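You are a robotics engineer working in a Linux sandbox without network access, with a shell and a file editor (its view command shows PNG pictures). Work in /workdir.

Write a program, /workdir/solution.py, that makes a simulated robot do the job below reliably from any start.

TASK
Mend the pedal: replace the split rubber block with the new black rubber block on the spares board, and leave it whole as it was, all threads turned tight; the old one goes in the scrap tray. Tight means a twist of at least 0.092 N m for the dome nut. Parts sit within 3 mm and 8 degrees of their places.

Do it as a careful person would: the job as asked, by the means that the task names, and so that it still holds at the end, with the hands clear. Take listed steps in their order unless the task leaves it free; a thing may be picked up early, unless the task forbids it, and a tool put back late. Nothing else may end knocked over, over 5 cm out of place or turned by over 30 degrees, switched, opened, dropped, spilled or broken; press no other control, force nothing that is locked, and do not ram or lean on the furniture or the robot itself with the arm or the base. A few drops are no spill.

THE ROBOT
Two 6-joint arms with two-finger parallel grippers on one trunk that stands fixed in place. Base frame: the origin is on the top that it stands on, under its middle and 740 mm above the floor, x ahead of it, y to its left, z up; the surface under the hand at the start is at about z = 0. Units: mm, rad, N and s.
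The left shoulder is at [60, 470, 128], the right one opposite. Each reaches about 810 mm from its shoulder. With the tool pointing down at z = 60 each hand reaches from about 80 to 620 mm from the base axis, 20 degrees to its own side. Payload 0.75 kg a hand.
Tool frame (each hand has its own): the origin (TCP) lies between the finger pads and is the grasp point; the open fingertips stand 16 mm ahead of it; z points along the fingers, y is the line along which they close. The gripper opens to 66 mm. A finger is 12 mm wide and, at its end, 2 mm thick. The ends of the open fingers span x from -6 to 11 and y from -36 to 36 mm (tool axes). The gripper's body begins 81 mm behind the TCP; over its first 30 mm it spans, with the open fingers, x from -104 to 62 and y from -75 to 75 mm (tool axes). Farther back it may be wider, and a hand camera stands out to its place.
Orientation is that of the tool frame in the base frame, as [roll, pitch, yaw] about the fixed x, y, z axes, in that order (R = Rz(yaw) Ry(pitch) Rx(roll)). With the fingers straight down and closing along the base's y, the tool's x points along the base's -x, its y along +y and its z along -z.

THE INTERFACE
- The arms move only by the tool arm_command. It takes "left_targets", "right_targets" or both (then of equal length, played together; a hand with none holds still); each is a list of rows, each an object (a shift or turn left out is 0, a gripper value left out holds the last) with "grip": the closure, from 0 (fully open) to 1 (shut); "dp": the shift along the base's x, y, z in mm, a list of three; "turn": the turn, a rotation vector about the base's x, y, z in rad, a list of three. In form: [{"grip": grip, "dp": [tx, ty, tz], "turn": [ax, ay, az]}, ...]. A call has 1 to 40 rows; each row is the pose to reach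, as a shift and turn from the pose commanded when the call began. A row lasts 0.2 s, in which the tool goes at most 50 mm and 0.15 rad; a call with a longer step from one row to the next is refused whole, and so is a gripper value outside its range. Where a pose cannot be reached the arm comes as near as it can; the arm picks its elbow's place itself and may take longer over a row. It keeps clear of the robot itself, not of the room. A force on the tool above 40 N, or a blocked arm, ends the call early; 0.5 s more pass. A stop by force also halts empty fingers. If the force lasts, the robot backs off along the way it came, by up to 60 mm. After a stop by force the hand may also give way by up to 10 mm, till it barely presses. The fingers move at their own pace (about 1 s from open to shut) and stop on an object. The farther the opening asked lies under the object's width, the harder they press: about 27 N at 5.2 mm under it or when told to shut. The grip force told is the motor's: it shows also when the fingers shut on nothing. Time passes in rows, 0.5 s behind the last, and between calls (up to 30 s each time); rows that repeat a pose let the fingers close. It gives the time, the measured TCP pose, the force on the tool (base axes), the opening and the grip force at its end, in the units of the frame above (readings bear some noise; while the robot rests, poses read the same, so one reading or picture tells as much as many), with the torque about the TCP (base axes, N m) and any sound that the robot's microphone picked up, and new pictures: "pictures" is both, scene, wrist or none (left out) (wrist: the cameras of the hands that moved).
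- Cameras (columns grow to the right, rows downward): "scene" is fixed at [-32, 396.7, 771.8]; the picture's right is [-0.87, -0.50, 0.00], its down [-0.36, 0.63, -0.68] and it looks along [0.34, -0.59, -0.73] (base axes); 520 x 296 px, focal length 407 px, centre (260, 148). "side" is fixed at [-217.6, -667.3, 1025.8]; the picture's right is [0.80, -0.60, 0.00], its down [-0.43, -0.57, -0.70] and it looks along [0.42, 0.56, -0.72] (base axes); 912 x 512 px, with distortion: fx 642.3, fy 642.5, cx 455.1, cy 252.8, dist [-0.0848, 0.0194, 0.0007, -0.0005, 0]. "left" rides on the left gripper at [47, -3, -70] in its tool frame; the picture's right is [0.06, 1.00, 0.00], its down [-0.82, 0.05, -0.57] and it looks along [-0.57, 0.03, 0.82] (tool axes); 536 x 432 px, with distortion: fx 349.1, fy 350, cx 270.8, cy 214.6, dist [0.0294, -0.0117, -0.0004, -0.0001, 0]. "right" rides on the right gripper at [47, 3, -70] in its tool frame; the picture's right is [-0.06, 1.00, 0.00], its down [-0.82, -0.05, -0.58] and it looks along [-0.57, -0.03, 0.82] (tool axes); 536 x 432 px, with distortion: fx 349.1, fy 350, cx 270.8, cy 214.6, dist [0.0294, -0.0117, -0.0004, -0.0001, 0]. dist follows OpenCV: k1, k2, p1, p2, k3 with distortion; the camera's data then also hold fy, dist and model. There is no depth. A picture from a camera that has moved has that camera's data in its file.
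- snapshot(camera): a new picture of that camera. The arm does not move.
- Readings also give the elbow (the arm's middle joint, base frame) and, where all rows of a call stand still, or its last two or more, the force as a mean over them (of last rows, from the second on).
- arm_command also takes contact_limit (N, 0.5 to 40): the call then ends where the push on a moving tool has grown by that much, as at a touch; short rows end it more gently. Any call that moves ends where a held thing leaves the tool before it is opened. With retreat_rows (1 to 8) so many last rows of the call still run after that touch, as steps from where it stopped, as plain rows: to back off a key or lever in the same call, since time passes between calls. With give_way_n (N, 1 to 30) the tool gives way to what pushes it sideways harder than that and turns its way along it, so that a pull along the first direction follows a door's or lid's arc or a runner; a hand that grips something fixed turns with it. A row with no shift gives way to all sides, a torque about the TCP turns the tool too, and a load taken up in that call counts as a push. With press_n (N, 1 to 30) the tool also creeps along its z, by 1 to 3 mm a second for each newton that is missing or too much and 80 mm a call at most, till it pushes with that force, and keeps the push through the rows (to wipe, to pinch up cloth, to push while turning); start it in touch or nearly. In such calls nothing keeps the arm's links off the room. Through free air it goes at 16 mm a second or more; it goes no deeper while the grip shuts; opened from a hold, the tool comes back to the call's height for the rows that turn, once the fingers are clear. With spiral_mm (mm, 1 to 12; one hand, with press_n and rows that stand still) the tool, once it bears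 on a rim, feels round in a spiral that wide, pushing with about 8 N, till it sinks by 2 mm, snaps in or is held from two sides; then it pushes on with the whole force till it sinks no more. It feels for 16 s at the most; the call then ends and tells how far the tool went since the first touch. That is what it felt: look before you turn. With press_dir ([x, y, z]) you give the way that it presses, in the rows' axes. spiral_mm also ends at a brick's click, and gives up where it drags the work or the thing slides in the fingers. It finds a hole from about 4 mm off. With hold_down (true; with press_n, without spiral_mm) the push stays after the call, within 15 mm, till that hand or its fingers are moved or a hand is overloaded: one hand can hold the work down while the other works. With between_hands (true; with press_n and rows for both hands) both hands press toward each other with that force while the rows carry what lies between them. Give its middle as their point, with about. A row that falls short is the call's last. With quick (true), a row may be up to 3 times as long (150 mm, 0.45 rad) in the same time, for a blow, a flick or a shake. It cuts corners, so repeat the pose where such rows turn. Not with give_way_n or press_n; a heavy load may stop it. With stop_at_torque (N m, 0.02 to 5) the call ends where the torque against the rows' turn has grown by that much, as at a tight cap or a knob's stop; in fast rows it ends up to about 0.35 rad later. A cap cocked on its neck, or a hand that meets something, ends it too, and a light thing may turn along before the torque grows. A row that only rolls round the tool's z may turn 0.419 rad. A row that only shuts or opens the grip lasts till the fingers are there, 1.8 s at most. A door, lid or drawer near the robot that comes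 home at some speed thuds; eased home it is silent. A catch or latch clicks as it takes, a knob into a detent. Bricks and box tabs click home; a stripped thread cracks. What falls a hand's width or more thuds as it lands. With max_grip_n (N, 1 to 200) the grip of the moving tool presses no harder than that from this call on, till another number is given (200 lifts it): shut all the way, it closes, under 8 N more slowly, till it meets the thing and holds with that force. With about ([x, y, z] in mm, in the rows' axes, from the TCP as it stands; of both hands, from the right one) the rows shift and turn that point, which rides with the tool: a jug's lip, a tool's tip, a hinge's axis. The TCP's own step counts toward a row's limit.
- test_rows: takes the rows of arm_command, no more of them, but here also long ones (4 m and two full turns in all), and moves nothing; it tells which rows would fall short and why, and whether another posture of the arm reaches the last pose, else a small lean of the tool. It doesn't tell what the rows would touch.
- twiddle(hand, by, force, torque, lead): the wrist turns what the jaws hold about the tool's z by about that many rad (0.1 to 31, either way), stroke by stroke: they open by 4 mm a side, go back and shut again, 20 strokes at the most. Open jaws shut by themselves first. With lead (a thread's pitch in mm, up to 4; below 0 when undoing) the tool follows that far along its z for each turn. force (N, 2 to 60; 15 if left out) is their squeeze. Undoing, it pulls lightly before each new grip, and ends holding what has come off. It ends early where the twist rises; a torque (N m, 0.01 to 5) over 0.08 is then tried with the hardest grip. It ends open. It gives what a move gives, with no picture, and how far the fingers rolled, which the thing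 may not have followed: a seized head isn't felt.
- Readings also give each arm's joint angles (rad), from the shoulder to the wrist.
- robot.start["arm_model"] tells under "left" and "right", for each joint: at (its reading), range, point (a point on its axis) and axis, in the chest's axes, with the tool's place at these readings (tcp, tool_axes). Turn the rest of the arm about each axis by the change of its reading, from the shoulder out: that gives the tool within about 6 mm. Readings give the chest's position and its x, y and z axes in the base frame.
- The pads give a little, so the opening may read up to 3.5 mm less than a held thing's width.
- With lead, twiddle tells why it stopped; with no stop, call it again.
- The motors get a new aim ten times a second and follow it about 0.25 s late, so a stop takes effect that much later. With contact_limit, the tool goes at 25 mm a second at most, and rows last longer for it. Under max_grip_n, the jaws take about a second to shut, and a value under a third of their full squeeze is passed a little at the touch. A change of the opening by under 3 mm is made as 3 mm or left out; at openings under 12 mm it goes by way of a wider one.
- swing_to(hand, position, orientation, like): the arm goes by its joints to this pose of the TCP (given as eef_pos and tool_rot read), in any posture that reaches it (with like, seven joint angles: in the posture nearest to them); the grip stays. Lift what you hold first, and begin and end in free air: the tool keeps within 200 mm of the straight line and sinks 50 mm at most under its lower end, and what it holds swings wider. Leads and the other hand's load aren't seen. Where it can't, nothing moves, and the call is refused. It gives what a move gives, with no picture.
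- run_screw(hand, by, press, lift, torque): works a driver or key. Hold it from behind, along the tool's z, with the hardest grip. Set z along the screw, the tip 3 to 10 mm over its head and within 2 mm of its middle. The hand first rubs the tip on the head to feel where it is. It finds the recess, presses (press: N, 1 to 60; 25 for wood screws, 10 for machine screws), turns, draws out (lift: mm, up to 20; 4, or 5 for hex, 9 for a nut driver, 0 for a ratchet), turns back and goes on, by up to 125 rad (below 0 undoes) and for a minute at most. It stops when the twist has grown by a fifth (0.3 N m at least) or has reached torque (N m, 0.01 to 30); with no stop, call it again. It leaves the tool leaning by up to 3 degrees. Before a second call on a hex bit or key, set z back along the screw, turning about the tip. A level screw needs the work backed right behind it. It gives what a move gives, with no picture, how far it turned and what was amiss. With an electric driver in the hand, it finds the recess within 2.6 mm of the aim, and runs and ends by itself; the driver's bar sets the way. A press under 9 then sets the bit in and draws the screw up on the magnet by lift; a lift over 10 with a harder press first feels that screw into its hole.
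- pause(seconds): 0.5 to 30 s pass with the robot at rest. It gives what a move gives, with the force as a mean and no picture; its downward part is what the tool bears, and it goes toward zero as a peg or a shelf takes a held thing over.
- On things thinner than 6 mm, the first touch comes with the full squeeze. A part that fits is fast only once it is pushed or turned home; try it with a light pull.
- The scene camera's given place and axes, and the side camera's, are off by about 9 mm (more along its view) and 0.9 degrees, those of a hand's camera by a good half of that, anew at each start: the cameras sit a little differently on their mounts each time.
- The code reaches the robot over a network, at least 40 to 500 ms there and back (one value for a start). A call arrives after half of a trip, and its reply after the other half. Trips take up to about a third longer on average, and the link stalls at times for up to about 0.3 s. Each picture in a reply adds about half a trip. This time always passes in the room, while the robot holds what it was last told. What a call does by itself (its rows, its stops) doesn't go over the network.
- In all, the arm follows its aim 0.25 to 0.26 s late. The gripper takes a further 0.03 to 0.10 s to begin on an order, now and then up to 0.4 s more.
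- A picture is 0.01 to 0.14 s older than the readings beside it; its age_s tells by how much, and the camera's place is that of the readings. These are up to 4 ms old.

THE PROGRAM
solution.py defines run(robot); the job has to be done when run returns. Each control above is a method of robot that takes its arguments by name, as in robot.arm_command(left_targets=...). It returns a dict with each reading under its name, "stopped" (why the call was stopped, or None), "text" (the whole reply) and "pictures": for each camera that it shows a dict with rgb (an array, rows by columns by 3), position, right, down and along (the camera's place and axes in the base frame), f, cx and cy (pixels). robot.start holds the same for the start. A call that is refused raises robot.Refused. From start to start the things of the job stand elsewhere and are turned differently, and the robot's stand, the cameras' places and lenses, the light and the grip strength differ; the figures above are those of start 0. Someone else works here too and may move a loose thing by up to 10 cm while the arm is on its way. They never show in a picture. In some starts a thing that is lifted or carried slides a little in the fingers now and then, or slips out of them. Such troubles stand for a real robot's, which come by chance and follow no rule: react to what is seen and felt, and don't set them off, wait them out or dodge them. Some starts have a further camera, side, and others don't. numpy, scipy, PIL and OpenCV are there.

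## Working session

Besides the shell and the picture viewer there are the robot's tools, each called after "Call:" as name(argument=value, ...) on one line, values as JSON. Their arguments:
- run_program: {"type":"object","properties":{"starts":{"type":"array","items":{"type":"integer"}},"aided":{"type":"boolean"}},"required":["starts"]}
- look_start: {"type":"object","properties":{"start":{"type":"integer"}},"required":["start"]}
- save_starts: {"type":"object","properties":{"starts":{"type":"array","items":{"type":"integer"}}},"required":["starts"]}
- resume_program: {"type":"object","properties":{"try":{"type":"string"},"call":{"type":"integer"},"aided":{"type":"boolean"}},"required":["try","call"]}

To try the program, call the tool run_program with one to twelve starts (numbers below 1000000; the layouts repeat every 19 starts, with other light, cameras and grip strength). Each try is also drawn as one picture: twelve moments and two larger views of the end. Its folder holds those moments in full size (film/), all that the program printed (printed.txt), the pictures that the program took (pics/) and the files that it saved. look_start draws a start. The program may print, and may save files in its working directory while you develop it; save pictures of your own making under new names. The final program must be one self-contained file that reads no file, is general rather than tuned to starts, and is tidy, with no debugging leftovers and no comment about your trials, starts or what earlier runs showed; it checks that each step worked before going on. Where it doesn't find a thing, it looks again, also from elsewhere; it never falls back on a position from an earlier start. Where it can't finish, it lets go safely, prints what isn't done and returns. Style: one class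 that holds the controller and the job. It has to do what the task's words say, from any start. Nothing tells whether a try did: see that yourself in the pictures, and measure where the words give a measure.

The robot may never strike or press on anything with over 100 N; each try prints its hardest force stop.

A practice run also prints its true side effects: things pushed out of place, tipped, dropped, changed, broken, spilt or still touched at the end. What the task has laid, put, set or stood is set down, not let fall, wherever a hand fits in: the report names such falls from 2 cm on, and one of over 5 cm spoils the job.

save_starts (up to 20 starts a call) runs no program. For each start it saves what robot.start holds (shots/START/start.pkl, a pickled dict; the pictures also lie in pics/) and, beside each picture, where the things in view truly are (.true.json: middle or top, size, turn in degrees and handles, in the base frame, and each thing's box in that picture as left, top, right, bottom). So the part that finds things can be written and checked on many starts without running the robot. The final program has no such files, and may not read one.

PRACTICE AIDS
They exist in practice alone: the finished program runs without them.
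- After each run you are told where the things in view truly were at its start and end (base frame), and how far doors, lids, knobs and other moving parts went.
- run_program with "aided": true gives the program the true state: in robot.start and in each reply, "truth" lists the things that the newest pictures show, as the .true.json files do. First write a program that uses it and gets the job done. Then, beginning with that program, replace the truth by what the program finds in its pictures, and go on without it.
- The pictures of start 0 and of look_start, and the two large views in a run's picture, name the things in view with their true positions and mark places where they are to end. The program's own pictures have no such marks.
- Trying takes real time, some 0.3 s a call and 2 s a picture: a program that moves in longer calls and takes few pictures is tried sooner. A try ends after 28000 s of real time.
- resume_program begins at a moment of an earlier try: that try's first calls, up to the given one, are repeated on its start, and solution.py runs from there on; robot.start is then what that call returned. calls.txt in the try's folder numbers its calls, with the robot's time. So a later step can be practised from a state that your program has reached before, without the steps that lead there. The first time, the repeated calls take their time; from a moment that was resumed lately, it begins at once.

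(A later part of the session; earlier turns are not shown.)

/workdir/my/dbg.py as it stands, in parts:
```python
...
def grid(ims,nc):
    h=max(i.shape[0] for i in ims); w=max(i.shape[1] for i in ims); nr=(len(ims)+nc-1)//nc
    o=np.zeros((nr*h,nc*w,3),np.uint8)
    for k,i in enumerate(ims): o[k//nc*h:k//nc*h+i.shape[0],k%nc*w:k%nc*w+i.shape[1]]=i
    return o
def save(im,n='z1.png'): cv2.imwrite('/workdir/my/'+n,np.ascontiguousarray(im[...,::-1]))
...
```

Call:
run_program(starts=[100,101,102,103,104,105,106,107,108,109])

```text
start 100: the program ran to its end; ended at 1008 s after 574 calls; force stops 0; side effects: none; picture: runs/033_start100/film.png
truly, at the start (base frame, mm): pedal holder middle [361.0, 63.0, 67.0], turned -105.0 degrees; black rubber block middle [369.0, 95.0, 88.0], turned -105.0 degrees; black rubber block middle [224.0, 13.0, 33.0], turned 48.0 degrees; pedal end plate middle [361.0, 63.0, 126.0], turned -105.0 degrees; dome nut middle [369.0, 95.0, 132.0], turned -105.0 degrees; dome nut middle [352.0, 30.0, 132.0], turned -105.0 degrees; split rubber block middle [352.0, 30.0, 88.0], turned -105.0 degrees; scrap tray top [293.0, -118.0, 4.0], turned -74.0 degrees; scrap tray middle [293.0, -118.0, 15.0], turned -74.0 degrees; spares board middle [264.0, 261.0, 16.0], turned -84.0 degrees; pedal leaflet middle [545.0, 75.0, 133.0], turned -89.0 degrees; folded blue shorts middle [361.0, -410.0, 24.0], turned -89.0 degrees; folded blue shorts middle [367.0, -404.0, 8.0], turned -91.0 degrees; folded orange t-shirt middle [360.0, 507.0, 31.0], turned -89.0 degrees; folded orange t-shirt middle [368.0, 512.0, 10.0], turned -91.0 degrees
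truly, at the end (base frame, mm): pedal holder middle [361.0, 63.0, 67.0], turned -105.0 degrees; black rubber block middle [370.0, 96.0, 88.0], turned -100.0 degrees; black rubber block middle [352.0, 29.0, 88.0], turned 166.0 degrees; pedal end plate middle [360.0, 63.0, 126.0], turned -105.0 degrees; dome nut middle [369.0, 95.0, 132.0], turned 161.0 degrees; dome nut middle [352.0, 30.0, 132.0], turned -54.0 degrees; split rubber block middle [284.0, -91.0, 37.0], turned -29.0 degrees; scrap tray top [293.0, -119.0, 4.0], turned -74.0 degrees; folded blue shorts middle [361.0, -410.0, 24.0], turned -89.0 degrees; folded blue shorts middle [367.0, -404.0, 8.0], turned -91.0 degrees; folded orange t-shirt middle [360.0, 507.0, 31.0], turned -89.0 degrees; folded orange t-shirt middle [368.0, 512.0, 10.0], turned -91.0 degrees; spares board middle [264.0, 261.0, 16.0], turned -84.0 degrees; scrap tray middle [293.0, -119.0, 15.0], turned -74.0 degrees; blue shorts middle [622.0, 466.0, 34.0], its own corners (two of the hem, then the upper outer ends) [[573.0, 475.0, 1.0], [580.0, 356.0, 1.0], [688.0, 344.0, 4.0], [714.0, 493.0, 3.0]], the middle of its top edge [642.0, 388.0, 1.0], 18% lying open; orange t-shirt middle [634.0, -305.0, 35.0], its own corners (two of the hem, then the upper outer ends) [[553.0, -300.0, 2.0], [629.0, -282.0, 1.0], [650.0, -403.0, 1.0], [573.0, -232.0, 3.0]], the middle of its top edge [726.0, -357.0, 2.0], 17% lying open
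Trouble: the left arm was stopped: stopped in row 7 (left hand): the held thing left the tool; the commanded pose is now the measured one.
The second dome nut is tight at about 0.27 N m.
The first dome nut is tight at about 0.20 N m.
The pedal is mended.

start 101: the program ran to its end; ended at 915 s after 506 calls; force stops 0; side effects: none; picture: runs/033_start101/film.png
truly, at the start (base frame, mm): pedal holder middle [216.0, 8.0, 67.0], turned -81.0 degrees; black rubber block middle [211.0, 42.0, 88.0], turned -81.0 degrees; black rubber block middle [276.0, 128.0, 45.0], turned 3.0 degrees; pedal end plate middle [216.0, 8.0, 126.0], turned -81.0 degrees; dome nut middle [211.0, 42.0, 132.0], turned -81.0 degrees; dome nut middle [221.0, -25.0, 132.0], turned -81.0 degrees; split rubber block middle [221.0, -25.0, 88.0], turned -81.0 degrees; scrap tray top [252.0, -182.0, 4.0], turned -79.0 degrees; scrap tray middle [252.0, -182.0, 15.0], turned -79.0 degrees; spares board middle [258.0, 212.0, 16.0], turned -99.0 degrees; pedal leaflet middle [552.0, 41.0, 133.0], turned -93.0 degrees; folded blue shorts middle [361.0, -460.0, 24.0], turned -89.0 degrees; folded blue shorts middle [367.0, -454.0, 8.0], turned -91.0 degrees
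truly, at the end (base frame, mm): pedal holder middle [216.0, 9.0, 67.0], turned -81.0 degrees; black rubber block middle [211.0, 42.0, 88.0], turned -81.0 degrees; black rubber block middle [222.0, -24.0, 88.0], turned 10.0 degrees; pedal end plate middle [217.0, 8.0, 126.0], turned -81.0 degrees; dome nut middle [211.0, 42.0, 132.0], turned 28.0 degrees; dome nut middle [222.0, -25.0, 132.0], turned 165.0 degrees; split rubber block middle [251.0, -181.0, 37.0], turned 146.0 degrees; scrap tray top [252.0, -182.0, 4.0], turned -79.0 degrees; folded orange t-shirt middle [360.0, 457.0, 31.0], turned -89.0 degrees; folded blue shorts middle [361.0, -460.0, 24.0], turned -89.0 degrees; folded blue shorts middle [367.0, -454.0, 8.0], turned -91.0 degrees; folded orange t-shirt middle [368.0, 462.0, 10.0], turned -91.0 degrees; spares board middle [258.0, 212.0, 16.0], turned -99.0 degrees; scrap tray middle [252.0, -182.0, 15.0], turned -79.0 degrees; blue shorts middle [622.0, 416.0, 34.0], its own corners (two of the hem, then the upper outer ends) [[573.0, 425.0, 1.0], [580.0, 306.0, 1.0], [688.0, 294.0, 4.0], [714.0, 443.0, 3.0]], the middle of its top edge [642.0, 338.0, 1.0], 18% lying open; orange t-shirt middle [634.0, -355.0, 35.0], its own corners (two of the hem, then the upper outer ends) [[553.0, -350.0, 2.0], [629.0, -332.0, 1.0], [650.0, -453.0, 1.0], [573.0, -282.0, 3.0]], the middle of its top edge [726.0, -407.0, 2.0], 17% lying open
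The second dome nut is tight at about 0.18 N m.
The first dome nut is tight at about 0.17 N m.
The pedal is mended.

start 102: the program ran to its end; ended at 921 s after 498 calls; force stops 0; side effects: none; picture: runs/033_start102/film.png
truly, at the start (base frame, mm): pedal holder middle [163.0, 112.0, 67.0], turned -67.0 degrees; black rubber block middle [150.0, 143.0, 88.0], turned -67.0 degrees; black rubber block middle [326.0, 92.0, 33.0], turned -75.0 degrees; pedal end plate middle [163.0, 112.0, 126.0], turned -67.0 degrees; dome nut middle [150.0, 143.0, 132.0], turned -67.0 degrees; dome nut middle [177.0, 80.0, 132.0], turned -67.0 degrees; split rubber block middle [177.0, 80.0, 88.0], turned -67.0 degrees; scrap tray top [262.0, -76.0, 4.0], turned -108.0 degrees; spares board middle [247.0, 327.0, 16.0], turned -93.0 degrees; pedal leaflet middle [525.0, 108.0, 133.0], turned -74.0 degrees; folded blue shorts middle [361.0, -360.0, 24.0], turned -89.0 degrees; folded blue shorts middle [367.0, -354.0, 8.0], turned -91.0 degrees; folded orange t-shirt middle [360.0, 557.0, 31.0], turned -89.0 degrees; folded orange t-shirt middle [368.0, 562.0, 10.0], turned -91.0 degrees; scrap tray middle [262.0, -76.0, 15.0], turned -108.0 degrees
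truly, at the end (base frame, mm): pedal holder middle [163.0, 112.0, 67.0], turned -67.0 degrees; black rubber block middle [150.0, 143.0, 88.0], turned -67.0 degrees; black rubber block middle [176.0, 81.0, 88.0], turned -67.0 degrees; pedal end plate middle [163.0, 111.0, 126.0], turned -67.0 degrees; dome nut middle [150.0, 143.0, 132.0], turned 174.0 degrees; dome nut middle [177.0, 80.0, 132.0], turned -10.0 degrees; split rubber block middle [250.0, -69.0, 37.0], turned -63.0 degrees; scrap tray top [262.0, -76.0, 4.0], turned -108.0 degrees; folded blue shorts middle [361.0, -360.0, 24.0], turned -89.0 degrees; spares board middle [247.0, 327.0, 16.0], turned -93.0 degrees; folded blue shorts middle [367.0, -354.0, 8.0], turned -91.0 degrees; folded orange t-shirt middle [360.0, 557.0, 31.0], turned -89.0 degrees; folded orange t-shirt middle [368.0, 562.0, 10.0], turned -91.0 degrees; pedal leaflet middle [525.0, 108.0, 133.0], turned -74.0 degrees; scrap tray middle [262.0, -76.0, 15.0], turned -108.0 degrees; blue shorts middle [622.0, 516.0, 34.0], its own corners (two of the hem, then the upper outer ends) [[573.0, 525.0, 1.0], [580.0, 406.0, 1.0], [688.0, 394.0, 4.0], [714.0, 543.0, 3.0]], the middle of its top edge [642.0, 438.0, 1.0], 18% lying open
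The second dome nut is tight at about 0.26 N m.
The first dome nut is tight at about 0.24 N m.
The pedal is mended.

start 103: the program ran to its end; ended at 862 s after 487 calls; force stops 0; side effects: none; picture: runs/033_start103/film.png
truly, at the start (base frame, mm): pedal holder middle [341.0, 18.0, 67.0], turned -91.0 degrees; black rubber block middle [342.0, 52.0, 88.0], turned -91.0 degrees; black rubber block middle [266.0, 161.0, 45.0], turned -133.0 degrees; pedal end plate middle [341.0, 18.0, 126.0], turned -91.0 degrees; dome nut middle [342.0, 52.0, 132.0], turned -91.0 degrees; dome nut middle [340.0, -16.0, 132.0], turned -91.0 degrees; split rubber block middle [340.0, -16.0, 88.0], turned -91.0 degrees; scrap tray top [253.0, -176.0, 4.0], turned -105.0 degrees; spares board middle [264.0, 209.0, 16.0], turned -87.0 degrees; scrap tray middle [253.0, -176.0, 15.0], turned -105.0 degrees; pedal leaflet middle [530.0, 22.0, 133.0], turned -94.0 degrees; folded orange t-shirt middle [359.0, 457.0, 31.0], turned -89.0 degrees
truly, at the end (base frame, mm): pedal holder middle [341.0, 18.0, 67.0], turned -91.0 degrees; black rubber block middle [342.0, 52.0, 88.0], turned -91.0 degrees; black rubber block middle [340.0, -16.0, 88.0], turned 89.0 degrees; pedal end plate middle [341.0, 19.0, 127.0], turned -92.0 degrees; dome nut middle [342.0, 52.0, 132.0], turned -64.0 degrees; dome nut middle [340.0, -16.0, 132.0], turned -75.0 degrees; split rubber block middle [254.0, -176.0, 37.0], turned 165.0 degrees; scrap tray top [253.0, -176.0, 4.0], turned -105.0 degrees; folded orange t-shirt middle [359.0, 457.0, 31.0], turned -89.0 degrees; folded blue shorts middle [361.0, -460.0, 24.0], turned -89.0 degrees; folded orange t-shirt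 middle [368.0, 462.0, 10.0], turned -91.0 degrees; folded blue shorts middle [367.0, -454.0, 8.0], turned -91.0 degrees; spares board middle [264.0, 209.0, 16.0], turned -87.0 degrees; scrap tray middle [253.0, -176.0, 15.0], turned -105.0 degrees; blue shorts middle [622.0, 417.0, 34.0], its own corners (two of the hem, then the upper outer ends) [[573.0, 425.0, 1.0], [580.0, 306.0, 1.0], [687.0, 295.0, 4.0], [713.0, 443.0, 3.0]], the middle of its top edge [642.0, 338.0, 1.0], 18% lying open; orange t-shirt middle [634.0, -355.0, 35.0], its own corners (two of the hem, then the upper outer ends) [[553.0, -350.0, 2.0], [629.0, -332.0, 1.0], [650.0, -453.0, 1.0], [573.0, -282.0, 3.0]], the middle of its top edge [726.0, -407.0, 2.0], 17% lying open
The second dome nut is tight at about 0.19 N m.
The first dome nut is tight at about 0.19 N m.
The pedal is mended.

start 104: the program ran to its end; ended at 1129 s after 679 calls; force stops 0; side effects: none; picture: runs/033_start104/film.png
truly, at the start (base frame, mm): pedal holder middle [261.0, 62.0, 67.0], turned -103.0 degrees; black rubber block middle [269.0, 95.0, 88.0], turned -103.0 degrees; black rubber block middle [331.0, 283.0, 33.0], turned -12.0 degrees; pedal end plate middle [261.0, 62.0, 126.0], turned -103.0 degrees; dome nut middle [269.0, 95.0, 132.0], turned -103.0 degrees; dome nut middle [254.0, 29.0, 132.0], turned -103.0 degrees; split rubber block middle [254.0, 29.0, 88.0], turned -103.0 degrees; scrap tray top [226.0, -122.0, 4.0], turned -73.0 degrees; folded blue shorts middle [311.0, -410.0, 24.0], turned -89.0 degrees; pedal leaflet middle [494.0, 109.0, 133.0], turned -89.0 degrees; folded blue shorts middle [317.0, -404.0, 8.0], turned -91.0 degrees; spares board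 middle [208.0, 262.0, 16.0], turned -92.0 degrees; folded orange t-shirt middle [310.0, 507.0, 31.0], turned -89.0 degrees; folded orange t-shirt middle [318.0, 512.0, 10.0], turned -91.0 degrees; orange t-shirt middle [584.0, -305.0, 35.0], its own corners (two of the hem, then the upper outer ends) [[503.0, -300.0, 2.0], [579.0, -282.0, 1.0], [600.0, -403.0, 1.0], [523.0, -232.0, 3.0]], the middle of its top edge [676.0, -357.0, 2.0], 17% lying open
truly, at the end (base frame, mm): pedal holder middle [261.0, 62.0, 67.0], turned -103.0 degrees; black rubber block middle [269.0, 95.0, 88.0], turned -103.0 degrees; black rubber block middle [254.0, 30.0, 88.0], turned -103.0 degrees; pedal end plate middle [262.0, 62.0, 127.0], turned -103.0 degrees; dome nut middle [269.0, 95.0, 132.0], turned 46.0 degrees; dome nut middle [254.0, 29.0, 132.0], turned 127.0 degrees; split rubber block middle [217.0, -98.0, 37.0], turned -75.0 degrees; scrap tray top [226.0, -122.0, 4.0], turned -73.0 degrees; folded blue shorts middle [311.0, -410.0, 24.0], turned -89.0 degrees; folded blue shorts middle [317.0, -404.0, 8.0], turned -91.0 degrees; folded orange t-shirt middle [310.0, 507.0, 31.0], turned -89.0 degrees; folded orange t-shirt middle [318.0, 512.0, 10.0], turned -91.0 degrees; spares board middle [208.0, 262.0, 16.0], turned -92.0 degrees; blue shorts middle [572.0, 466.0, 34.0], its own corners (two of the hem, then the upper outer ends) [[523.0, 475.0, 1.0], [530.0, 356.0, 1.0], [638.0, 344.0, 4.0], [664.0, 493.0, 3.0]], the middle of its top edge [592.0, 388.0, 1.0], 18% lying open; scrap tray middle [226.0, -122.0, 15.0], turned -73.0 degrees; orange t-shirt middle [584.0, -305.0, 35.0], its own corners (two of the hem, then the upper outer ends) [[503.0, -300.0, 2.0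], [579.0, -282.0, 1.0], [600.0, -403.0, 1.0], [523.0, -232.0, 3.0]], the middle of its top edge [676.0, -357.0, 2.0], 17% lying open
Trouble: the left arm was stopped: stopped in row 8 (left hand): the held thing left the tool; the commanded pose is now the measured one.
Trouble: the left arm was stopped: stopped in row 8 (left hand): the held thing left the tool; the commanded pose is now the measured one.
The second dome nut is tight at about 0.17 N m.
Trouble: the first dome nut is not where it was put.
Trouble: the first dome nut is not where it was.
The first dome nut is tight at about 0.25 N m.
The pedal is mended.

start 105: the program ran to its end; ended at 928 s after 542 calls; force stops 0; side effects: none; picture: runs/033_start105/film.png
truly, at the start (base frame, mm): pedal holder middle [165.0, 61.0, 67.0], turned -79.0 degrees; black rubber block middle [159.0, 95.0, 88.0], turned -79.0 degrees; black rubber block middle [108.0, 241.0, 12.0], turned 179.0 degrees; pedal end plate middle [165.0, 61.0, 126.0], turned -79.0 degrees; dome nut middle [159.0, 95.0, 132.0], turned -79.0 degrees; dome nut middle [172.0, 28.0, 132.0], turned -79.0 degrees; split rubber block middle [172.0, 28.0, 88.0], turned -79.0 degrees; scrap tray top [229.0, -129.0, 4.0], turned -77.0 degrees; folded blue shorts middle [311.0, -410.0, 24.0], turned -89.0 degrees; spares board middle [232.0, 257.0, 16.0], turned -100.0 degrees; folded orange t-shirt middle [310.0, 507.0, 31.0], turned -89.0 degrees; folded blue shorts middle [317.0, -404.0, 8.0], turned -91.0 degrees; pedal leaflet middle [487.0, 69.0, 133.0], turned -83.0 degrees; folded orange t-shirt middle [318.0, 512.0, 10.0], turned -91.0 degrees; blue shorts middle [572.0, 466.0, 34.0], its own corners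 (two of the hem, then the upper outer ends) [[523.0, 475.0, 1.0], [530.0, 356.0, 1.0], [638.0, 344.0, 4.0], [664.0, 493.0, 3.0]], the middle of its top edge [592.0, 388.0, 1.0], 18% lying open; orange t-shirt middle [584.0, -305.0, 35.0], its own corners (two of the hem, then the upper outer ends) [[503.0, -300.0, 2.0], [579.0, -282.0, 1.0], [600.0, -403.0, 1.0], [523.0, -232.0, 3.0]], the middle of its top edge [676.0, -357.0, 2.0], 17% lying open
truly, at the end (base frame, mm): pedal holder middle [165.0, 61.0, 67.0], turned -79.0 degrees; black rubber block middle [159.0, 95.0, 88.0], turned -79.0 degrees; black rubber block middle [172.0, 28.0, 88.0], turned 11.0 degrees; pedal end plate middle [166.0, 61.0, 126.0], turned -79.0 degrees; dome nut middle [159.0, 95.0, 132.0], turned -4.0 degrees; dome nut middle [172.0, 28.0, 132.0], turned 48.0 degrees; split rubber block middle [229.0, -128.0, 37.0], turned 148.0 degrees; scrap tray top [229.0, -129.0, 4.0], turned -77.0 degrees; folded blue shorts middle [311.0, -410.0, 24.0], turned -89.0 degrees; folded blue shorts middle [317.0, -404.0, 8.0], turned -91.0 degrees; folded orange t-shirt middle [310.0, 507.0, 31.0], turned -89.0 degrees; folded orange t-shirt middle [318.0, 512.0, 10.0], turned -91.0 degrees; spares board middle [232.0, 257.0, 16.0], turned -100.0 degrees; blue shorts middle [572.0, 466.0, 34.0], its own corners (two of the hem, then the upper outer ends) [[523.0, 475.0, 1.0], [530.0, 356.0, 1.0], [638.0, 344.0, 4.0], [664.0, 493.0, 3.0]], the middle of its top edge [592.0, 388.0, 1.0], 18% lying open; scrap tray middle [229.0, -129.0, 15.0], turned -77.0 degrees; orange t-shirt middle [584.0, -305.0, 35.0], its own corners (two of the hem, then the upper outer ends) [[503.0, -300.0, 2.0], [579.0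, -282.0, 1.0], [600.0, -403.0, 1.0], [523.0, -232.0, 3.0]], the middle of its top edge [676.0, -357.0, 2.0], 17% lying open
The second dome nut is tight at about 0.21 N m.
The first dome nut is tight at about 0.21 N m.
The pedal is mended.

start 106: the program ran to its end; ended at 1074 s after 550 calls; force stops 0; side effects: none; picture: runs/033_start106/film.png
truly, at the start (base frame, mm): pedal holder middle [131.0, 74.0, 67.0], turned -76.0 degrees; black rubber block middle [122.0, 107.0, 88.0], turned -76.0 degrees; black rubber block middle [224.0, 114.0, 12.0], turned -12.0 degrees; pedal end plate middle [131.0, 74.0, 126.0], turned -76.0 degrees; dome nut middle [122.0, 107.0, 132.0], turned -76.0 degrees; dome nut middle [139.0, 41.0, 132.0], turned -76.0 degrees; split rubber block middle [139.0, 41.0, 88.0], turned -76.0 degrees; scrap tray top [219.0, -108.0, 4.0], turned -76.0 degrees; spares board middle [246.0, 258.0, 16.0], turned -91.0 degrees; folded blue shorts middle [311.0, -410.0, 24.0], turned -89.0 degrees; pedal leaflet middle [475.0, 98.0, 133.0], turned -94.0 degrees; folded blue shorts middle [317.0, -404.0, 8.0], turned -91.0 degrees; folded orange t-shirt middle [310.0, 507.0, 31.0], turned -89.0 degrees; folded orange t-shirt middle [318.0, 512.0, 10.0], turned -91.0 degrees; blue shorts middle [572.0, 466.0, 34.0], its own corners (two of the hem, then the upper outer ends) [[523.0, 475.0, 1.0], [530.0, 356.0, 1.0], [638.0, 344.0, 4.0], [664.0, 493.0, 3.0]], the middle of its top edge [592.0, 388.0, 1.0], 18% lying open; orange t-shirt middle [584.0, -305.0, 35.0], its own corners (two of the hem, then the upper outer ends) [[503.0, -300.0, 2.0], [579.0, -282.0, 1.0], [600.0, -403.0, 1.0], [523.0, -232.0, 3.0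]], the middle of its top edge [676.0, -357.0, 2.0], 17% lying open
truly, at the end (base frame, mm): pedal holder middle [131.0, 75.0, 67.0], turned -76.0 degrees; black rubber block middle [122.0, 108.0, 88.0], turned -76.0 degrees; black rubber block middle [139.0, 43.0, 88.0], turned -76.0 degrees; pedal end plate middle [131.0, 76.0, 126.0], turned -76.0 degrees; dome nut middle [122.0, 108.0, 132.0], turned 10.0 degrees; dome nut middle [139.0, 42.0, 132.0], turned -33.0 degrees; split rubber block middle [219.0, -105.0, 37.0], turned 149.0 degrees; scrap tray top [219.0, -108.0, 4.0], turned -76.0 degrees; folded blue shorts middle [311.0, -410.0, 24.0], turned -89.0 degrees; folded orange t-shirt middle [310.0, 507.0, 31.0], turned -89.0 degrees; folded blue shorts middle [317.0, -404.0, 8.0], turned -91.0 degrees; folded orange t-shirt middle [318.0, 512.0, 10.0], turned -91.0 degrees; spares board middle [246.0, 258.0, 16.0], turned -91.0 degrees; blue shorts middle [572.0, 466.0, 34.0], its own corners (two of the hem, then the upper outer ends) [[523.0, 475.0, 1.0], [530.0, 356.0, 1.0], [638.0, 344.0, 4.0], [664.0, 493.0, 3.0]], the middle of its top edge [592.0, 388.0, 1.0], 18% lying open; orange t-shirt middle [584.0, -305.0, 35.0], its own corners (two of the hem, then the upper outer ends) [[503.0, -300.0, 2.0], [579.0, -282.0, 1.0], [600.0, -403.0, 1.0], [523.0, -232.0, 3.0]], the middle of its top edge [676.0, -357.0, 2.0], 17% lying open; scrap tray middle [219.0, -108.0, 15.0], turned -76.0 degrees
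The second dome nut is tight at about 0.21 N m.
The first dome nut is tight at about 0.18 N m.
The pedal is mended.

start 107: the program ran to its end; ended at 1052 s after 559 calls; force stops 0; side effects: none; picture: runs/033_start107/film.png
truly, at the start (base frame, mm): pedal holder middle [334.0, 29.0, 67.0], turned -84.0 degrees; black rubber block middle [330.0, 63.0, 88.0], turned -84.0 degrees; black rubber block middle [213.0, -25.0, 33.0], turned -57.0 degrees; pedal end plate middle [334.0, 29.0, 126.0], turned -84.0 degrees; dome nut middle [330.0, 63.0, 132.0], turned -84.0 degrees; dome nut middle [338.0, -5.0, 132.0], turned -84.0 degrees; split rubber block middle [338.0, -5.0, 88.0], turned -84.0 degrees; scrap tray top [267.0, -164.0, 4.0], turned -108.0 degrees; scrap tray middle [267.0, -164.0, 15.0], turned -108.0 degrees; spares board middle [271.0, 228.0, 16.0], turned -91.0 degrees; pedal leaflet middle [538.0, 46.0, 133.0], turned -92.0 degrees; folded orange t-shirt middle [360.0, 457.0, 31.0], turned -89.0 degrees; folded orange t-shirt middle [368.0, 462.0, 10.0], turned -91.0 degrees; folded blue shorts middle [361.0, -460.0, 24.0], turned -89.0 degrees; folded blue shorts middle [367.0, -454.0, 8.0], turned -91.0 degrees
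truly, at the end (base frame, mm): pedal holder middle [335.0, 29.0, 67.0], turned -83.0 degrees; black rubber block middle [331.0, 63.0, 88.0], turned -82.0 degrees; black rubber block middle [339.0, -4.0, 88.0], turned 97.0 degrees; pedal end plate middle [334.0, 30.0, 118.0], turned -82.0 degrees; dome nut middle [331.0, 63.0, 132.0], turned 161.0 degrees; dome nut middle [338.0, -5.0, 132.0], turned 86.0 degrees; split rubber block middle [267.0, -163.0, 37.0], turned -63.0 degrees; scrap tray top [267.0, -164.0, 4.0], turned -108.0 degrees; folded orange t-shirt middle [360.0, 457.0, 31.0], turned -89.0 degrees; folded blue shorts middle [361.0, -460.0, 24.0], turned -89.0 degrees; folded orange t-shirt middle [368.0, 462.0, 10.0], turned -91.0 degrees; folded blue shorts middle [367.0, -454.0, 8.0], turned -91.0 degrees; spares board middle [271.0, 228.0, 16.0], turned -91.0 degrees; scrap tray middle [267.0, -164.0, 15.0], turned -108.0 degrees; blue shorts middle [622.0, 416.0, 34.0], its own corners (two of the hem, then the upper outer ends) [[573.0, 425.0, 1.0], [580.0, 306.0, 1.0], [688.0, 294.0, 4.0], [714.0, 443.0, 3.0]], the middle of its top edge [642.0, 338.0, 1.0], 18% lying open; orange t-shirt middle [634.0, -355.0, 35.0], its own corners (two of the hem, then the upper outer ends) [[553.0, -350.0, 2.0], [629.0, -332.0, 1.0], [650.0, -453.0, 1.0], [573.0, -282.0, 3.0]], the middle of its top edge [726.0, -407.0, 2.0], 17% lying open
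Trouble: the left arm was stopped: stopped in row 3 (left hand): the held thing left the tool; the commanded pose is now the measured one.
The second dome nut is tight at about 0.20 N m.
The first dome nut is tight at about 0.22 N m.
The pedal is mended.

start 108: the program ran to its end; ended at 1060 s after 578 calls; force stops 0; side effects: none; picture: runs/033_start108/film.png
truly, at the start (base frame, mm): pedal holder middle [315.0, 21.0, 67.0], turned -84.0 degrees; black rubber block middle [312.0, 55.0, 88.0], turned -84.0 degrees; black rubber block middle [218.0, 219.0, 45.0], turned 158.0 degrees; pedal end plate middle [315.0, 21.0, 126.0], turned -84.0 degrees; dome nut middle [312.0, 55.0, 132.0], turned -84.0 degrees; dome nut middle [318.0, -12.0, 132.0], turned -84.0 degrees; split rubber block middle [318.0, -12.0, 88.0], turned -84.0 degrees; scrap tray top [267.0, -178.0, 4.0], turned -108.0 degrees; spares board middle [267.0, 214.0, 16.0], turned -88.0 degrees; scrap tray middle [267.0, -178.0, 15.0], turned -108.0 degrees; pedal leaflet middle [544.0, 11.0, 133.0], turned -104.0 degrees; folded orange t-shirt middle [359.0, 457.0, 31.0], turned -89.0 degrees
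truly, at the end (base frame, mm): pedal holder middle [315.0, 21.0, 67.0], turned -84.0 degrees; black rubber block middle [312.0, 55.0, 88.0], turned -84.0 degrees; black rubber block middle [319.0, -13.0, 88.0], turned 7.0 degrees; pedal end plate middle [314.0, 21.0, 126.0], turned -84.0 degrees; dome nut middle [312.0, 55.0, 132.0], turned -140.0 degrees; dome nut middle [318.0, -12.0, 132.0], turned -164.0 degrees; split rubber block middle [268.0, -177.0, 37.0], turned -108.0 degrees; scrap tray top [267.0, -178.0, 4.0], turned -108.0 degrees; folded orange t-shirt middle [359.0, 457.0, 31.0], turned -89.0 degrees; folded blue shorts middle [361.0, -460.0, 24.0], turned -89.0 degrees; folded blue shorts middle [367.0, -454.0, 8.0], turned -91.0 degrees; folded orange t-shirt middle [368.0, 462.0, 10.0], turned -91.0 degrees; spares board middle [267.0, 214.0, 16.0], turned -88.0 degrees; scrap tray middle [267.0, -178.0, 15.0], turned -108.0 degrees; blue shorts middle [622.0, 417.0, 34.0], its own corners (two of the hem, then the upper outer ends) [[573.0, 425.0, 1.0], [580.0, 306.0, 1.0], [687.0, 295.0, 4.0], [713.0, 443.0, 3.0]], the middle of its top edge [642.0, 338.0, 1.0], 18% lying open; orange t-shirt middle [634.0, -355.0, 35.0], its own corners (two of the hem, then the upper outer ends) [[553.0, -350.0, 2.0], [629.0, -332.0, 1.0], [650.0, -453.0, 1.0], [573.0, -282.0, 3.0]], the middle of its top edge [726.0, -407.0, 2.0], 17% lying open
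Trouble: the end plate is not where it was.
The second dome nut is tight at about 0.20 N m.
The first dome nut is tight at about 0.22 N m.
The pedal is mended.

start 109: the program ran to its end; ended at 1112 s after 617 calls; force stops 0; side effects: none; picture: runs/033_start109/film.png
truly, at the start (base frame, mm): pedal holder middle [277.0, 15.0, 67.0], turned -101.0 degrees; black rubber block middle [283.0, 48.0, 88.0], turned -101.0 degrees; black rubber block middle [300.0, 136.0, 45.0], turned -29.0 degrees; pedal end plate middle [277.0, 15.0, 126.0], turned -101.0 degrees; dome nut middle [283.0, 48.0, 132.0], turned -101.0 degrees; dome nut middle [270.0, -19.0, 132.0], turned -101.0 degrees; split rubber block middle [270.0, -19.0, 88.0], turned -101.0 degrees; scrap tray top [261.0, -185.0, 4.0], turned -94.0 degrees; scrap tray middle [261.0, -185.0, 15.0], turned -94.0 degrees; spares board middle [282.0, 213.0, 16.0], turned -97.0 degrees; pedal leaflet middle [549.0, 46.0, 133.0], turned -101.0 degrees; folded blue shorts middle [361.0, -460.0, 24.0], turned -89.0 degrees; folded blue shorts middle [367.0, -454.0, 8.0], turned -91.0 degrees; folded orange t-shirt middle [359.0, 457.0, 31.0], turned -89.0 degrees
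truly, at the end (base frame, mm): pedal holder middle [277.0, 14.0, 67.0], turned -101.0 degrees; black rubber block middle [283.0, 48.0, 88.0], turned -101.0 degrees; black rubber block middle [270.0, -19.0, 88.0], turned -11.0 degrees; pedal end plate middle [277.0, 15.0, 127.0], turned -102.0 degrees; dome nut middle [283.0, 48.0, 132.0], turned -10.0 degrees; dome nut middle [270.0, -19.0, 132.0], turned -8.0 degrees; split rubber block middle [263.0, -183.0, 37.0], turned 131.0 degrees; scrap tray top [261.0, -185.0, 4.0], turned -94.0 degrees; folded orange t-shirt middle [359.0, 457.0, 31.0], turned -89.0 degrees; folded blue shorts middle [361.0, -460.0, 24.0], turned -89.0 degrees; folded orange t-shirt middle [368.0, 462.0, 10.0], turned -91.0 degrees; folded blue shorts middle [367.0, -454.0, 8.0], turned -91.0 degrees; spares board middle [282.0, 213.0, 16.0], turned -97.0 degrees; scrap tray middle [261.0, -185.0, 15.0], turned -94.0 degrees; blue shorts middle [622.0, 417.0, 34.0], its own corners (two of the hem, then the upper outer ends) [[573.0, 425.0, 1.0], [580.0, 306.0, 1.0], [687.0, 295.0, 4.0], [713.0, 443.0, 3.0]], the middle of its top edge [642.0, 338.0, 1.0], 18% lying open; orange t-shirt middle [634.0, -355.0, 35.0], its own corners (two of the hem, then the upper outer ends) [[553.0, -350.0, 2.0], [629.0, -332.0, 1.0], [650.0, -453.0, 1.0], [573.0, -282.0, 3.0]], the middle of its top edge [726.0, -407.0, 2.0], 17% lying open
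Trouble: something is in the new block's way.
Trouble: something is in the new block's way.
Trouble: something is in the new block's way.
The second dome nut is tight at about 0.16 N m.
The first dome nut is tight at about 0.21 N m.
The pedal is mended.
```

View /workdir/runs/033_start107/film.png

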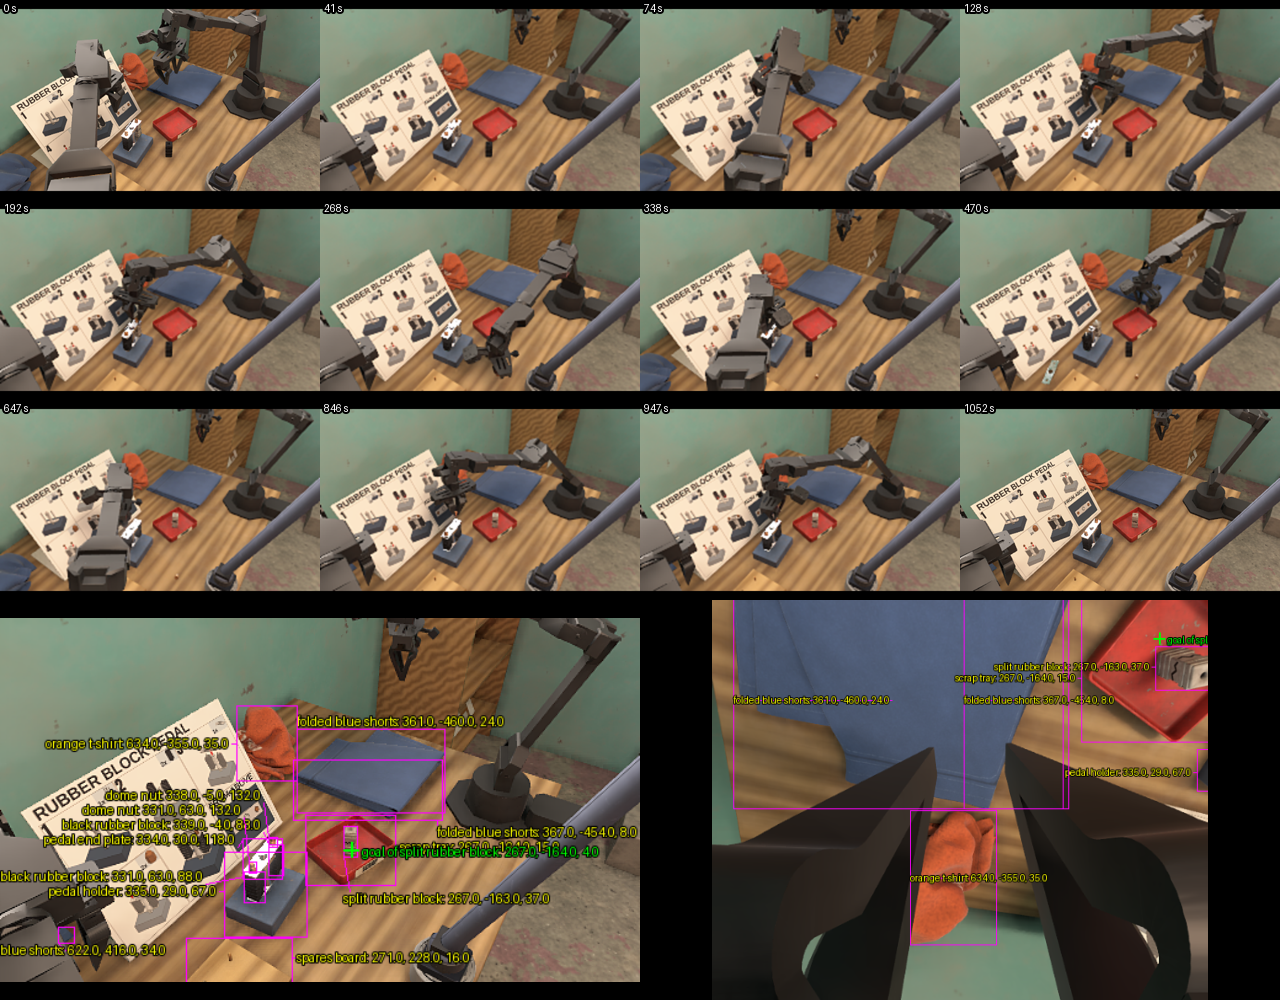

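```bash
cd /workdir/runs/033_start107; ls; ls pics | head -5; ls pics | wc -l; sed -n 1,3p calls.txt | cut -c1-300; grep -n -i "left the tool\|thud" calls.txt | cut -c1-200; cat ../../my/dbg.py; cat ../../my/mont.py
```

```text
calls.txt
film
film.png
pics
printed.txt
solution.py
000_left.json
000_left.png
000_right.json
000_right.png
000_scene.json
184
1 1.6 s swing_to
2 3.3 s swing_to
3 5.0 s arm_command
from core import *
import pickle,glob
def grid(ims,nc):
    h=max(i.shape[0] for i in ims); w=max(i.shape[1] for i in ims); nr=(len(ims)+nc-1)//nc
    o=np.zeros((nr*h,nc*w,3),np.uint8)
    for k,i in enumerate(ims): o[k//nc*h:k//nc*h+i.shape[0],k%nc*w:k%nc*w+i.shape[1]]=i
    return o
def save(im,n='z1.png'): cv2.imwrite('/workdir/my/'+n,np.ascontiguousarray(im[...,::-1]))
def draw(v,shapes,cover=(),sc=2,crop=None,txt=None,gamma=.8):
    im=cv2.resize((255*(np.clip(v.rgb,0,255)/255.)**gamma).astype(np.uint8),None,fx=sc,fy=sc,interpolation=cv2.INTER_CUBIC if sc>1 else cv2.INTER_AREA)
    if len(shapes):
        o=outline(v,placed(inv(v.camera),shapes),placed(inv(v.camera),cover),step=3.5/sc)
        for u in (o.uv+.5)*sc-.5: im[int(round(u[1])),int(round(u[0]))]=(0,255,0)
    if crop: im=im[int(crop[1]*sc):int(crop[3]*sc),int(crop[0]*sc):int(crop[2]*sc)].copy()
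    if txt is not None: cv2.putText(im,str(txt),(4,14),0,.45,(255,255,0),1,cv2.LINE_AA)
    return im
np.set_printoptions(linewidth=200,suppress=True,precision=2)
import pickle,cv2,numpy as np,sys
def load(s): return pickle.load(open(f'/workdir/shots/{s}/start.pkl','rb'))
def grid(ims,nc):
    h=max(i.shape[0] for i in ims); w=max(i.shape[1] for i in ims)
    nr=(len(ims)+nc-1)//nc
    o=np.zeros((nr*h,nc*w,3),np.uint8)
    for k,i in enumerate(ims): o[k//nc*h:k//nc*h+i.shape[0],k%nc*w:k%nc*w+i.shape[1]]=i
    return o
def save(n,im): cv2.imwrite('/workdir/my/'+n,im[...,::-1])
if __name__=='__main__':
    ims=[]
    for s in range(12):
        i=load(s)['pictures']['scene']['rgb'].copy(); cv2.putText(i,str(s),(5,20),0,.7,(255,255,0),2); ims.append(i)
    save('scenes.png',grid(ims,3))
    ims=[]
    for s in range(12):
        try: i=load(s)['pictures']['side']['rgb'].copy()
        except: continue
        cv2.putText(i,str(s),(5,20),0,.7,(255,255,0),2); ims.append(i)
    save('sides.png',grid(ims[:6],2))
```

```bash
cd /workdir/my; cat > pv.py <<'E'
# pv.py run a b [ncol]: montage of the program's pictures number a..b (by order)
from dbg import *
import sys
fs=sorted(glob.glob(f'/workdir/runs/{sys.argv[1]}/pics/*.png'))
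if len(sys.argv)==2: print(' '.join(f"{i}:{f.split('/')[-1][:-4]}" for i,f in enumerate(fs))); sys.exit()
idx=[int(a) for a in sys.argv[2].split(',')] if ',' in sys.argv[2] else range(*map(int,sys.argv[2].split(':')))
sc=float(sys.argv[4]) if len(sys.argv)>4 else .6
ims=[]
for i in idx:
    im=cv2.resize(cv2.imread(fs[i])[...,::-1],None,fx=sc,fy=sc,interpolation=cv2.INTER_AREA).copy(); cv2.putText(im,f"{i} {fs[i].split('/')[-1][:-4]}",(4,14),0,.45,(255,255,0),1,cv2.LINE_AA); ims.append(im)
save(grid(ims,int(sys.argv[3]) if len(sys.argv)>3 else 5))
E
python pv.py 033_start107; python pv.py 033_start107 62:82
```

```text
0:000_left 1:000_right 2:000_scene 3:000_side 4:006_left 5:008_left 6:011_left 7:013_left 8:018_right 9:021_right 10:023_right 11:026_right 12:030_left 13:033_left 14:035_left 15:038_left 16:041_left 17:044_left 18:046_left 19:049_left 20:053_right 21:056_right 22:058_right 23:061_right 24:064_right 25:066_right 26:069_right 27:071_right 28:075_right 29:078_right 30:083_right 31:086_right 32:145_right 33:150_right 34:154_right 35:159_left 36:163_left 37:215_left 38:220_left 39:224_left 40:230_left 41:233_left 42:235_left 43:240_left 44:250_left 45:252_left 46:256_right 47:260_right 48:263_right 49:268_right 50:274_right 51:276_right 52:280_right 53:282_right 54:286_right 55:289_right 56:295_right 57:301_right 58:304_right 59:310_right 60:317_right 61:322_left 62:325_left 63:331_left 64:336_left 65:340_left 66:346_left 67:353_left 68:355_left 69:357_left 70:361_left 71:364_left 72:369_left 73:376_left 74:381_left 75:385_left 76:389_left 77:393_left 78:476_left 79:478_left 80:483_right 81:486_right 82:489_right 83:495_right 84:501_right 85:506_right 86:510_right 87:515_right 88:518_right 89:522_right 90:528_right 91:530_right
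```

View /workdir/my/z1.png

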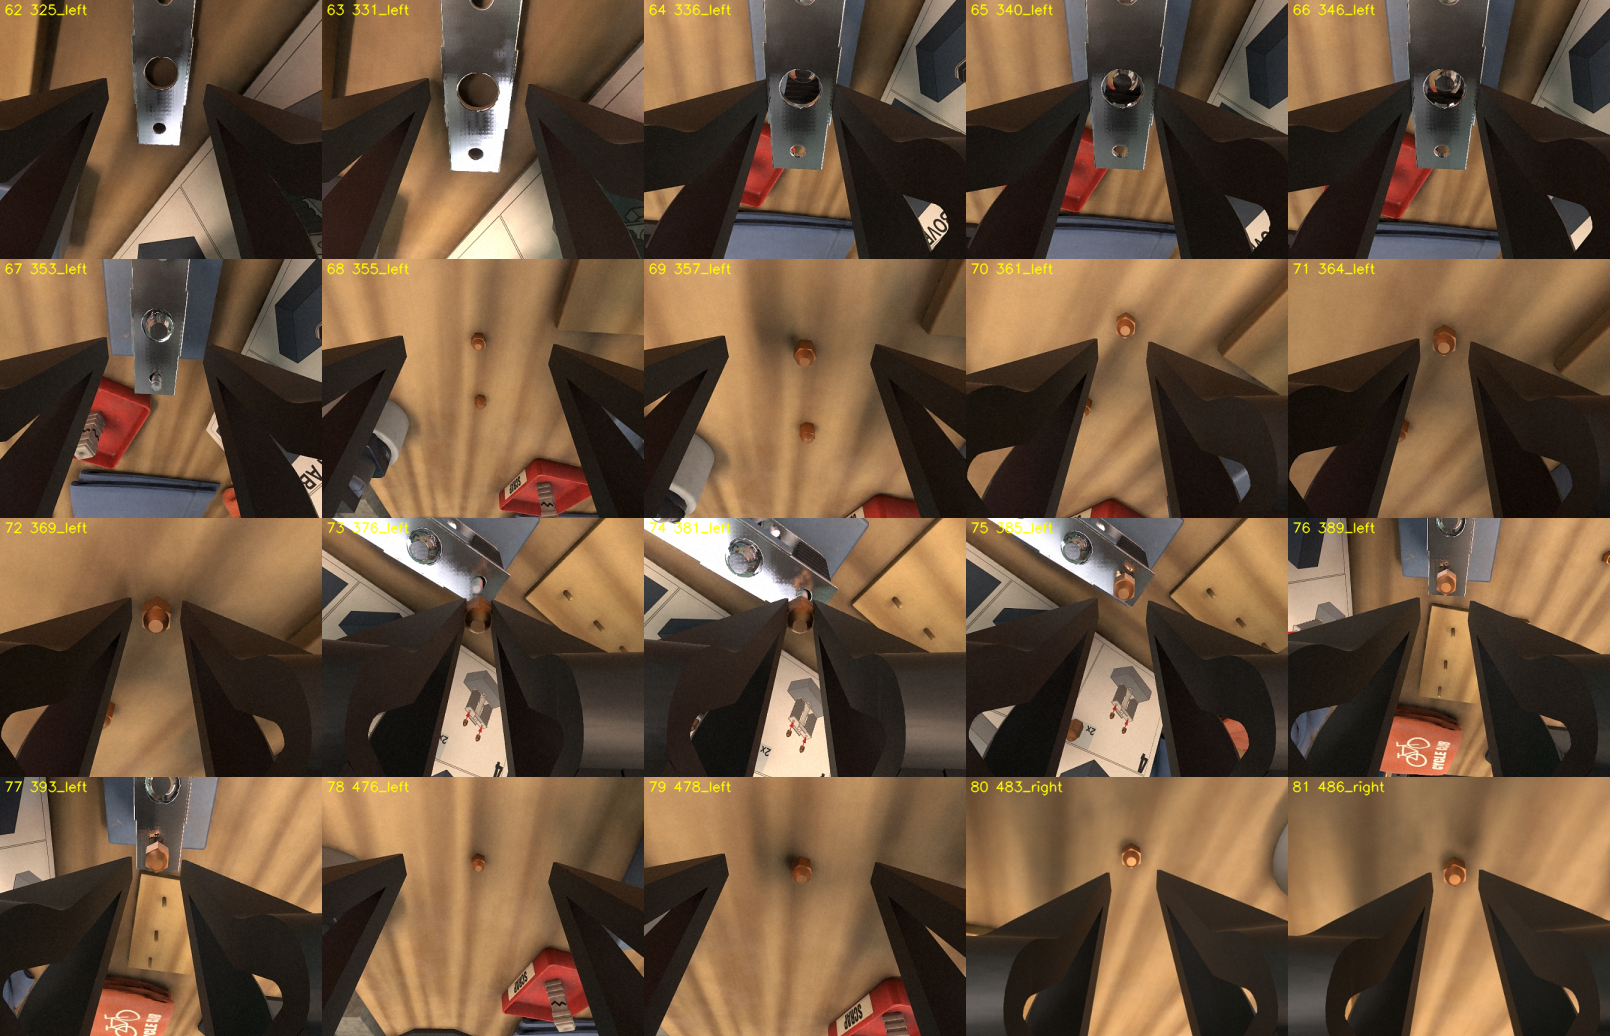

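```bash
cd /workdir/my; python pv.py 033_start109 | tr ' ' '\n' | sed -n 50,90p | tr '\n' ' '; python pv.py 033_start109 55:75; sed -n 275,345p ../runs/033_start109/calls.txt | cut -c1-100 | awk '{printf "%s ", $0; if(NR%4==0)print ""}'
```

```text
49:265_right 50:270_right 51:274_right 52:278_left 53:281_left 54:287_left 55:294_left 56:297_left 57:302_left 58:307_left 59:313_left 60:323_right 61:331_left 62:334_left 63:337_left 64:348_right 65:352_left 66:356_left 67:361_left 68:372_right 69:379_left 70:384_left 71:388_left 72:392_right 73:394_right 74:399_right 75:405_right 76:408_right 77:414_right 78:419_right 79:421_right 80:427_right 81:431_left 82:434_left 83:436_left 84:440_left 85:447_left 86:452_left 87:455_left 88:461_left 89:463_left 275 532.2 s arm_command 276 533.4 s pause 277 535.9 s arm_command 278 536.8 s swing_to 
279 537.7 s arm_command 280 538.6 s swing_to 281 545.4 s arm_command 282 551.3 s arm_command 
283 551.5 s snapshot 284 557.2 s arm_command 285 563.5 s arm_command 286 564.3 s arm_command 
287 565.2 s arm_command 288 566.1 s arm_command 289 567.0 s arm_command 290 567.1 s snapshot 
291 568.5 s arm_command 292 569.4 s arm_command 293 569.6 s snapshot 294 571.5 s arm_command 
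295 572.3 s arm_command 296 572.5 s snapshot 297 575.1 s arm_command 298 578.6 s arm_command 
299 579.7 s pause 300 582.6 s arm_command 301 583.5 s swing_to 302 584.4 s arm_command 
303 585.3 s swing_to 304 592.1 s arm_command 305 597.6 s arm_command 306 597.8 s snapshot 
307 603.5 s arm_command 308 609.5 s arm_command 309 610.4 s arm_command 310 610.5 s snapshot 
311 611.9 s arm_command 312 612.8 s arm_command 313 613.6 s arm_command 314 613.8 s snapshot 
315 615.7 s arm_command 316 616.6 s arm_command 317 617.6 s arm_command 318 618.5 s arm_command 
319 618.6 s snapshot 320 621.2 s arm_command 321 624.7 s arm_command 322 625.9 s pause 
323 629.1 s arm_command 324 630.0 s swing_to 325 630.9 s arm_command 326 631.8 s swing_to 
327 638.7 s arm_command 328 644.1 s arm_command 329 644.3 s snapshot 330 650.1 s arm_command 
331 658.9 s arm_command 332 659.9 s arm_command 333 660.8 s arm_command 334 661.9 s arm_command 
335 662.1 s snapshot 336 664.0 s arm_command 337 664.9 s arm_command 338 665.8 s arm_command 
339 666.7 s arm_command 340 666.9 s snapshot 341 668.4 s arm_command 342 669.3 s arm_command 
343 671.0 s arm_command 344 671.1 s snapshot 345 680.0 s arm_command 
```

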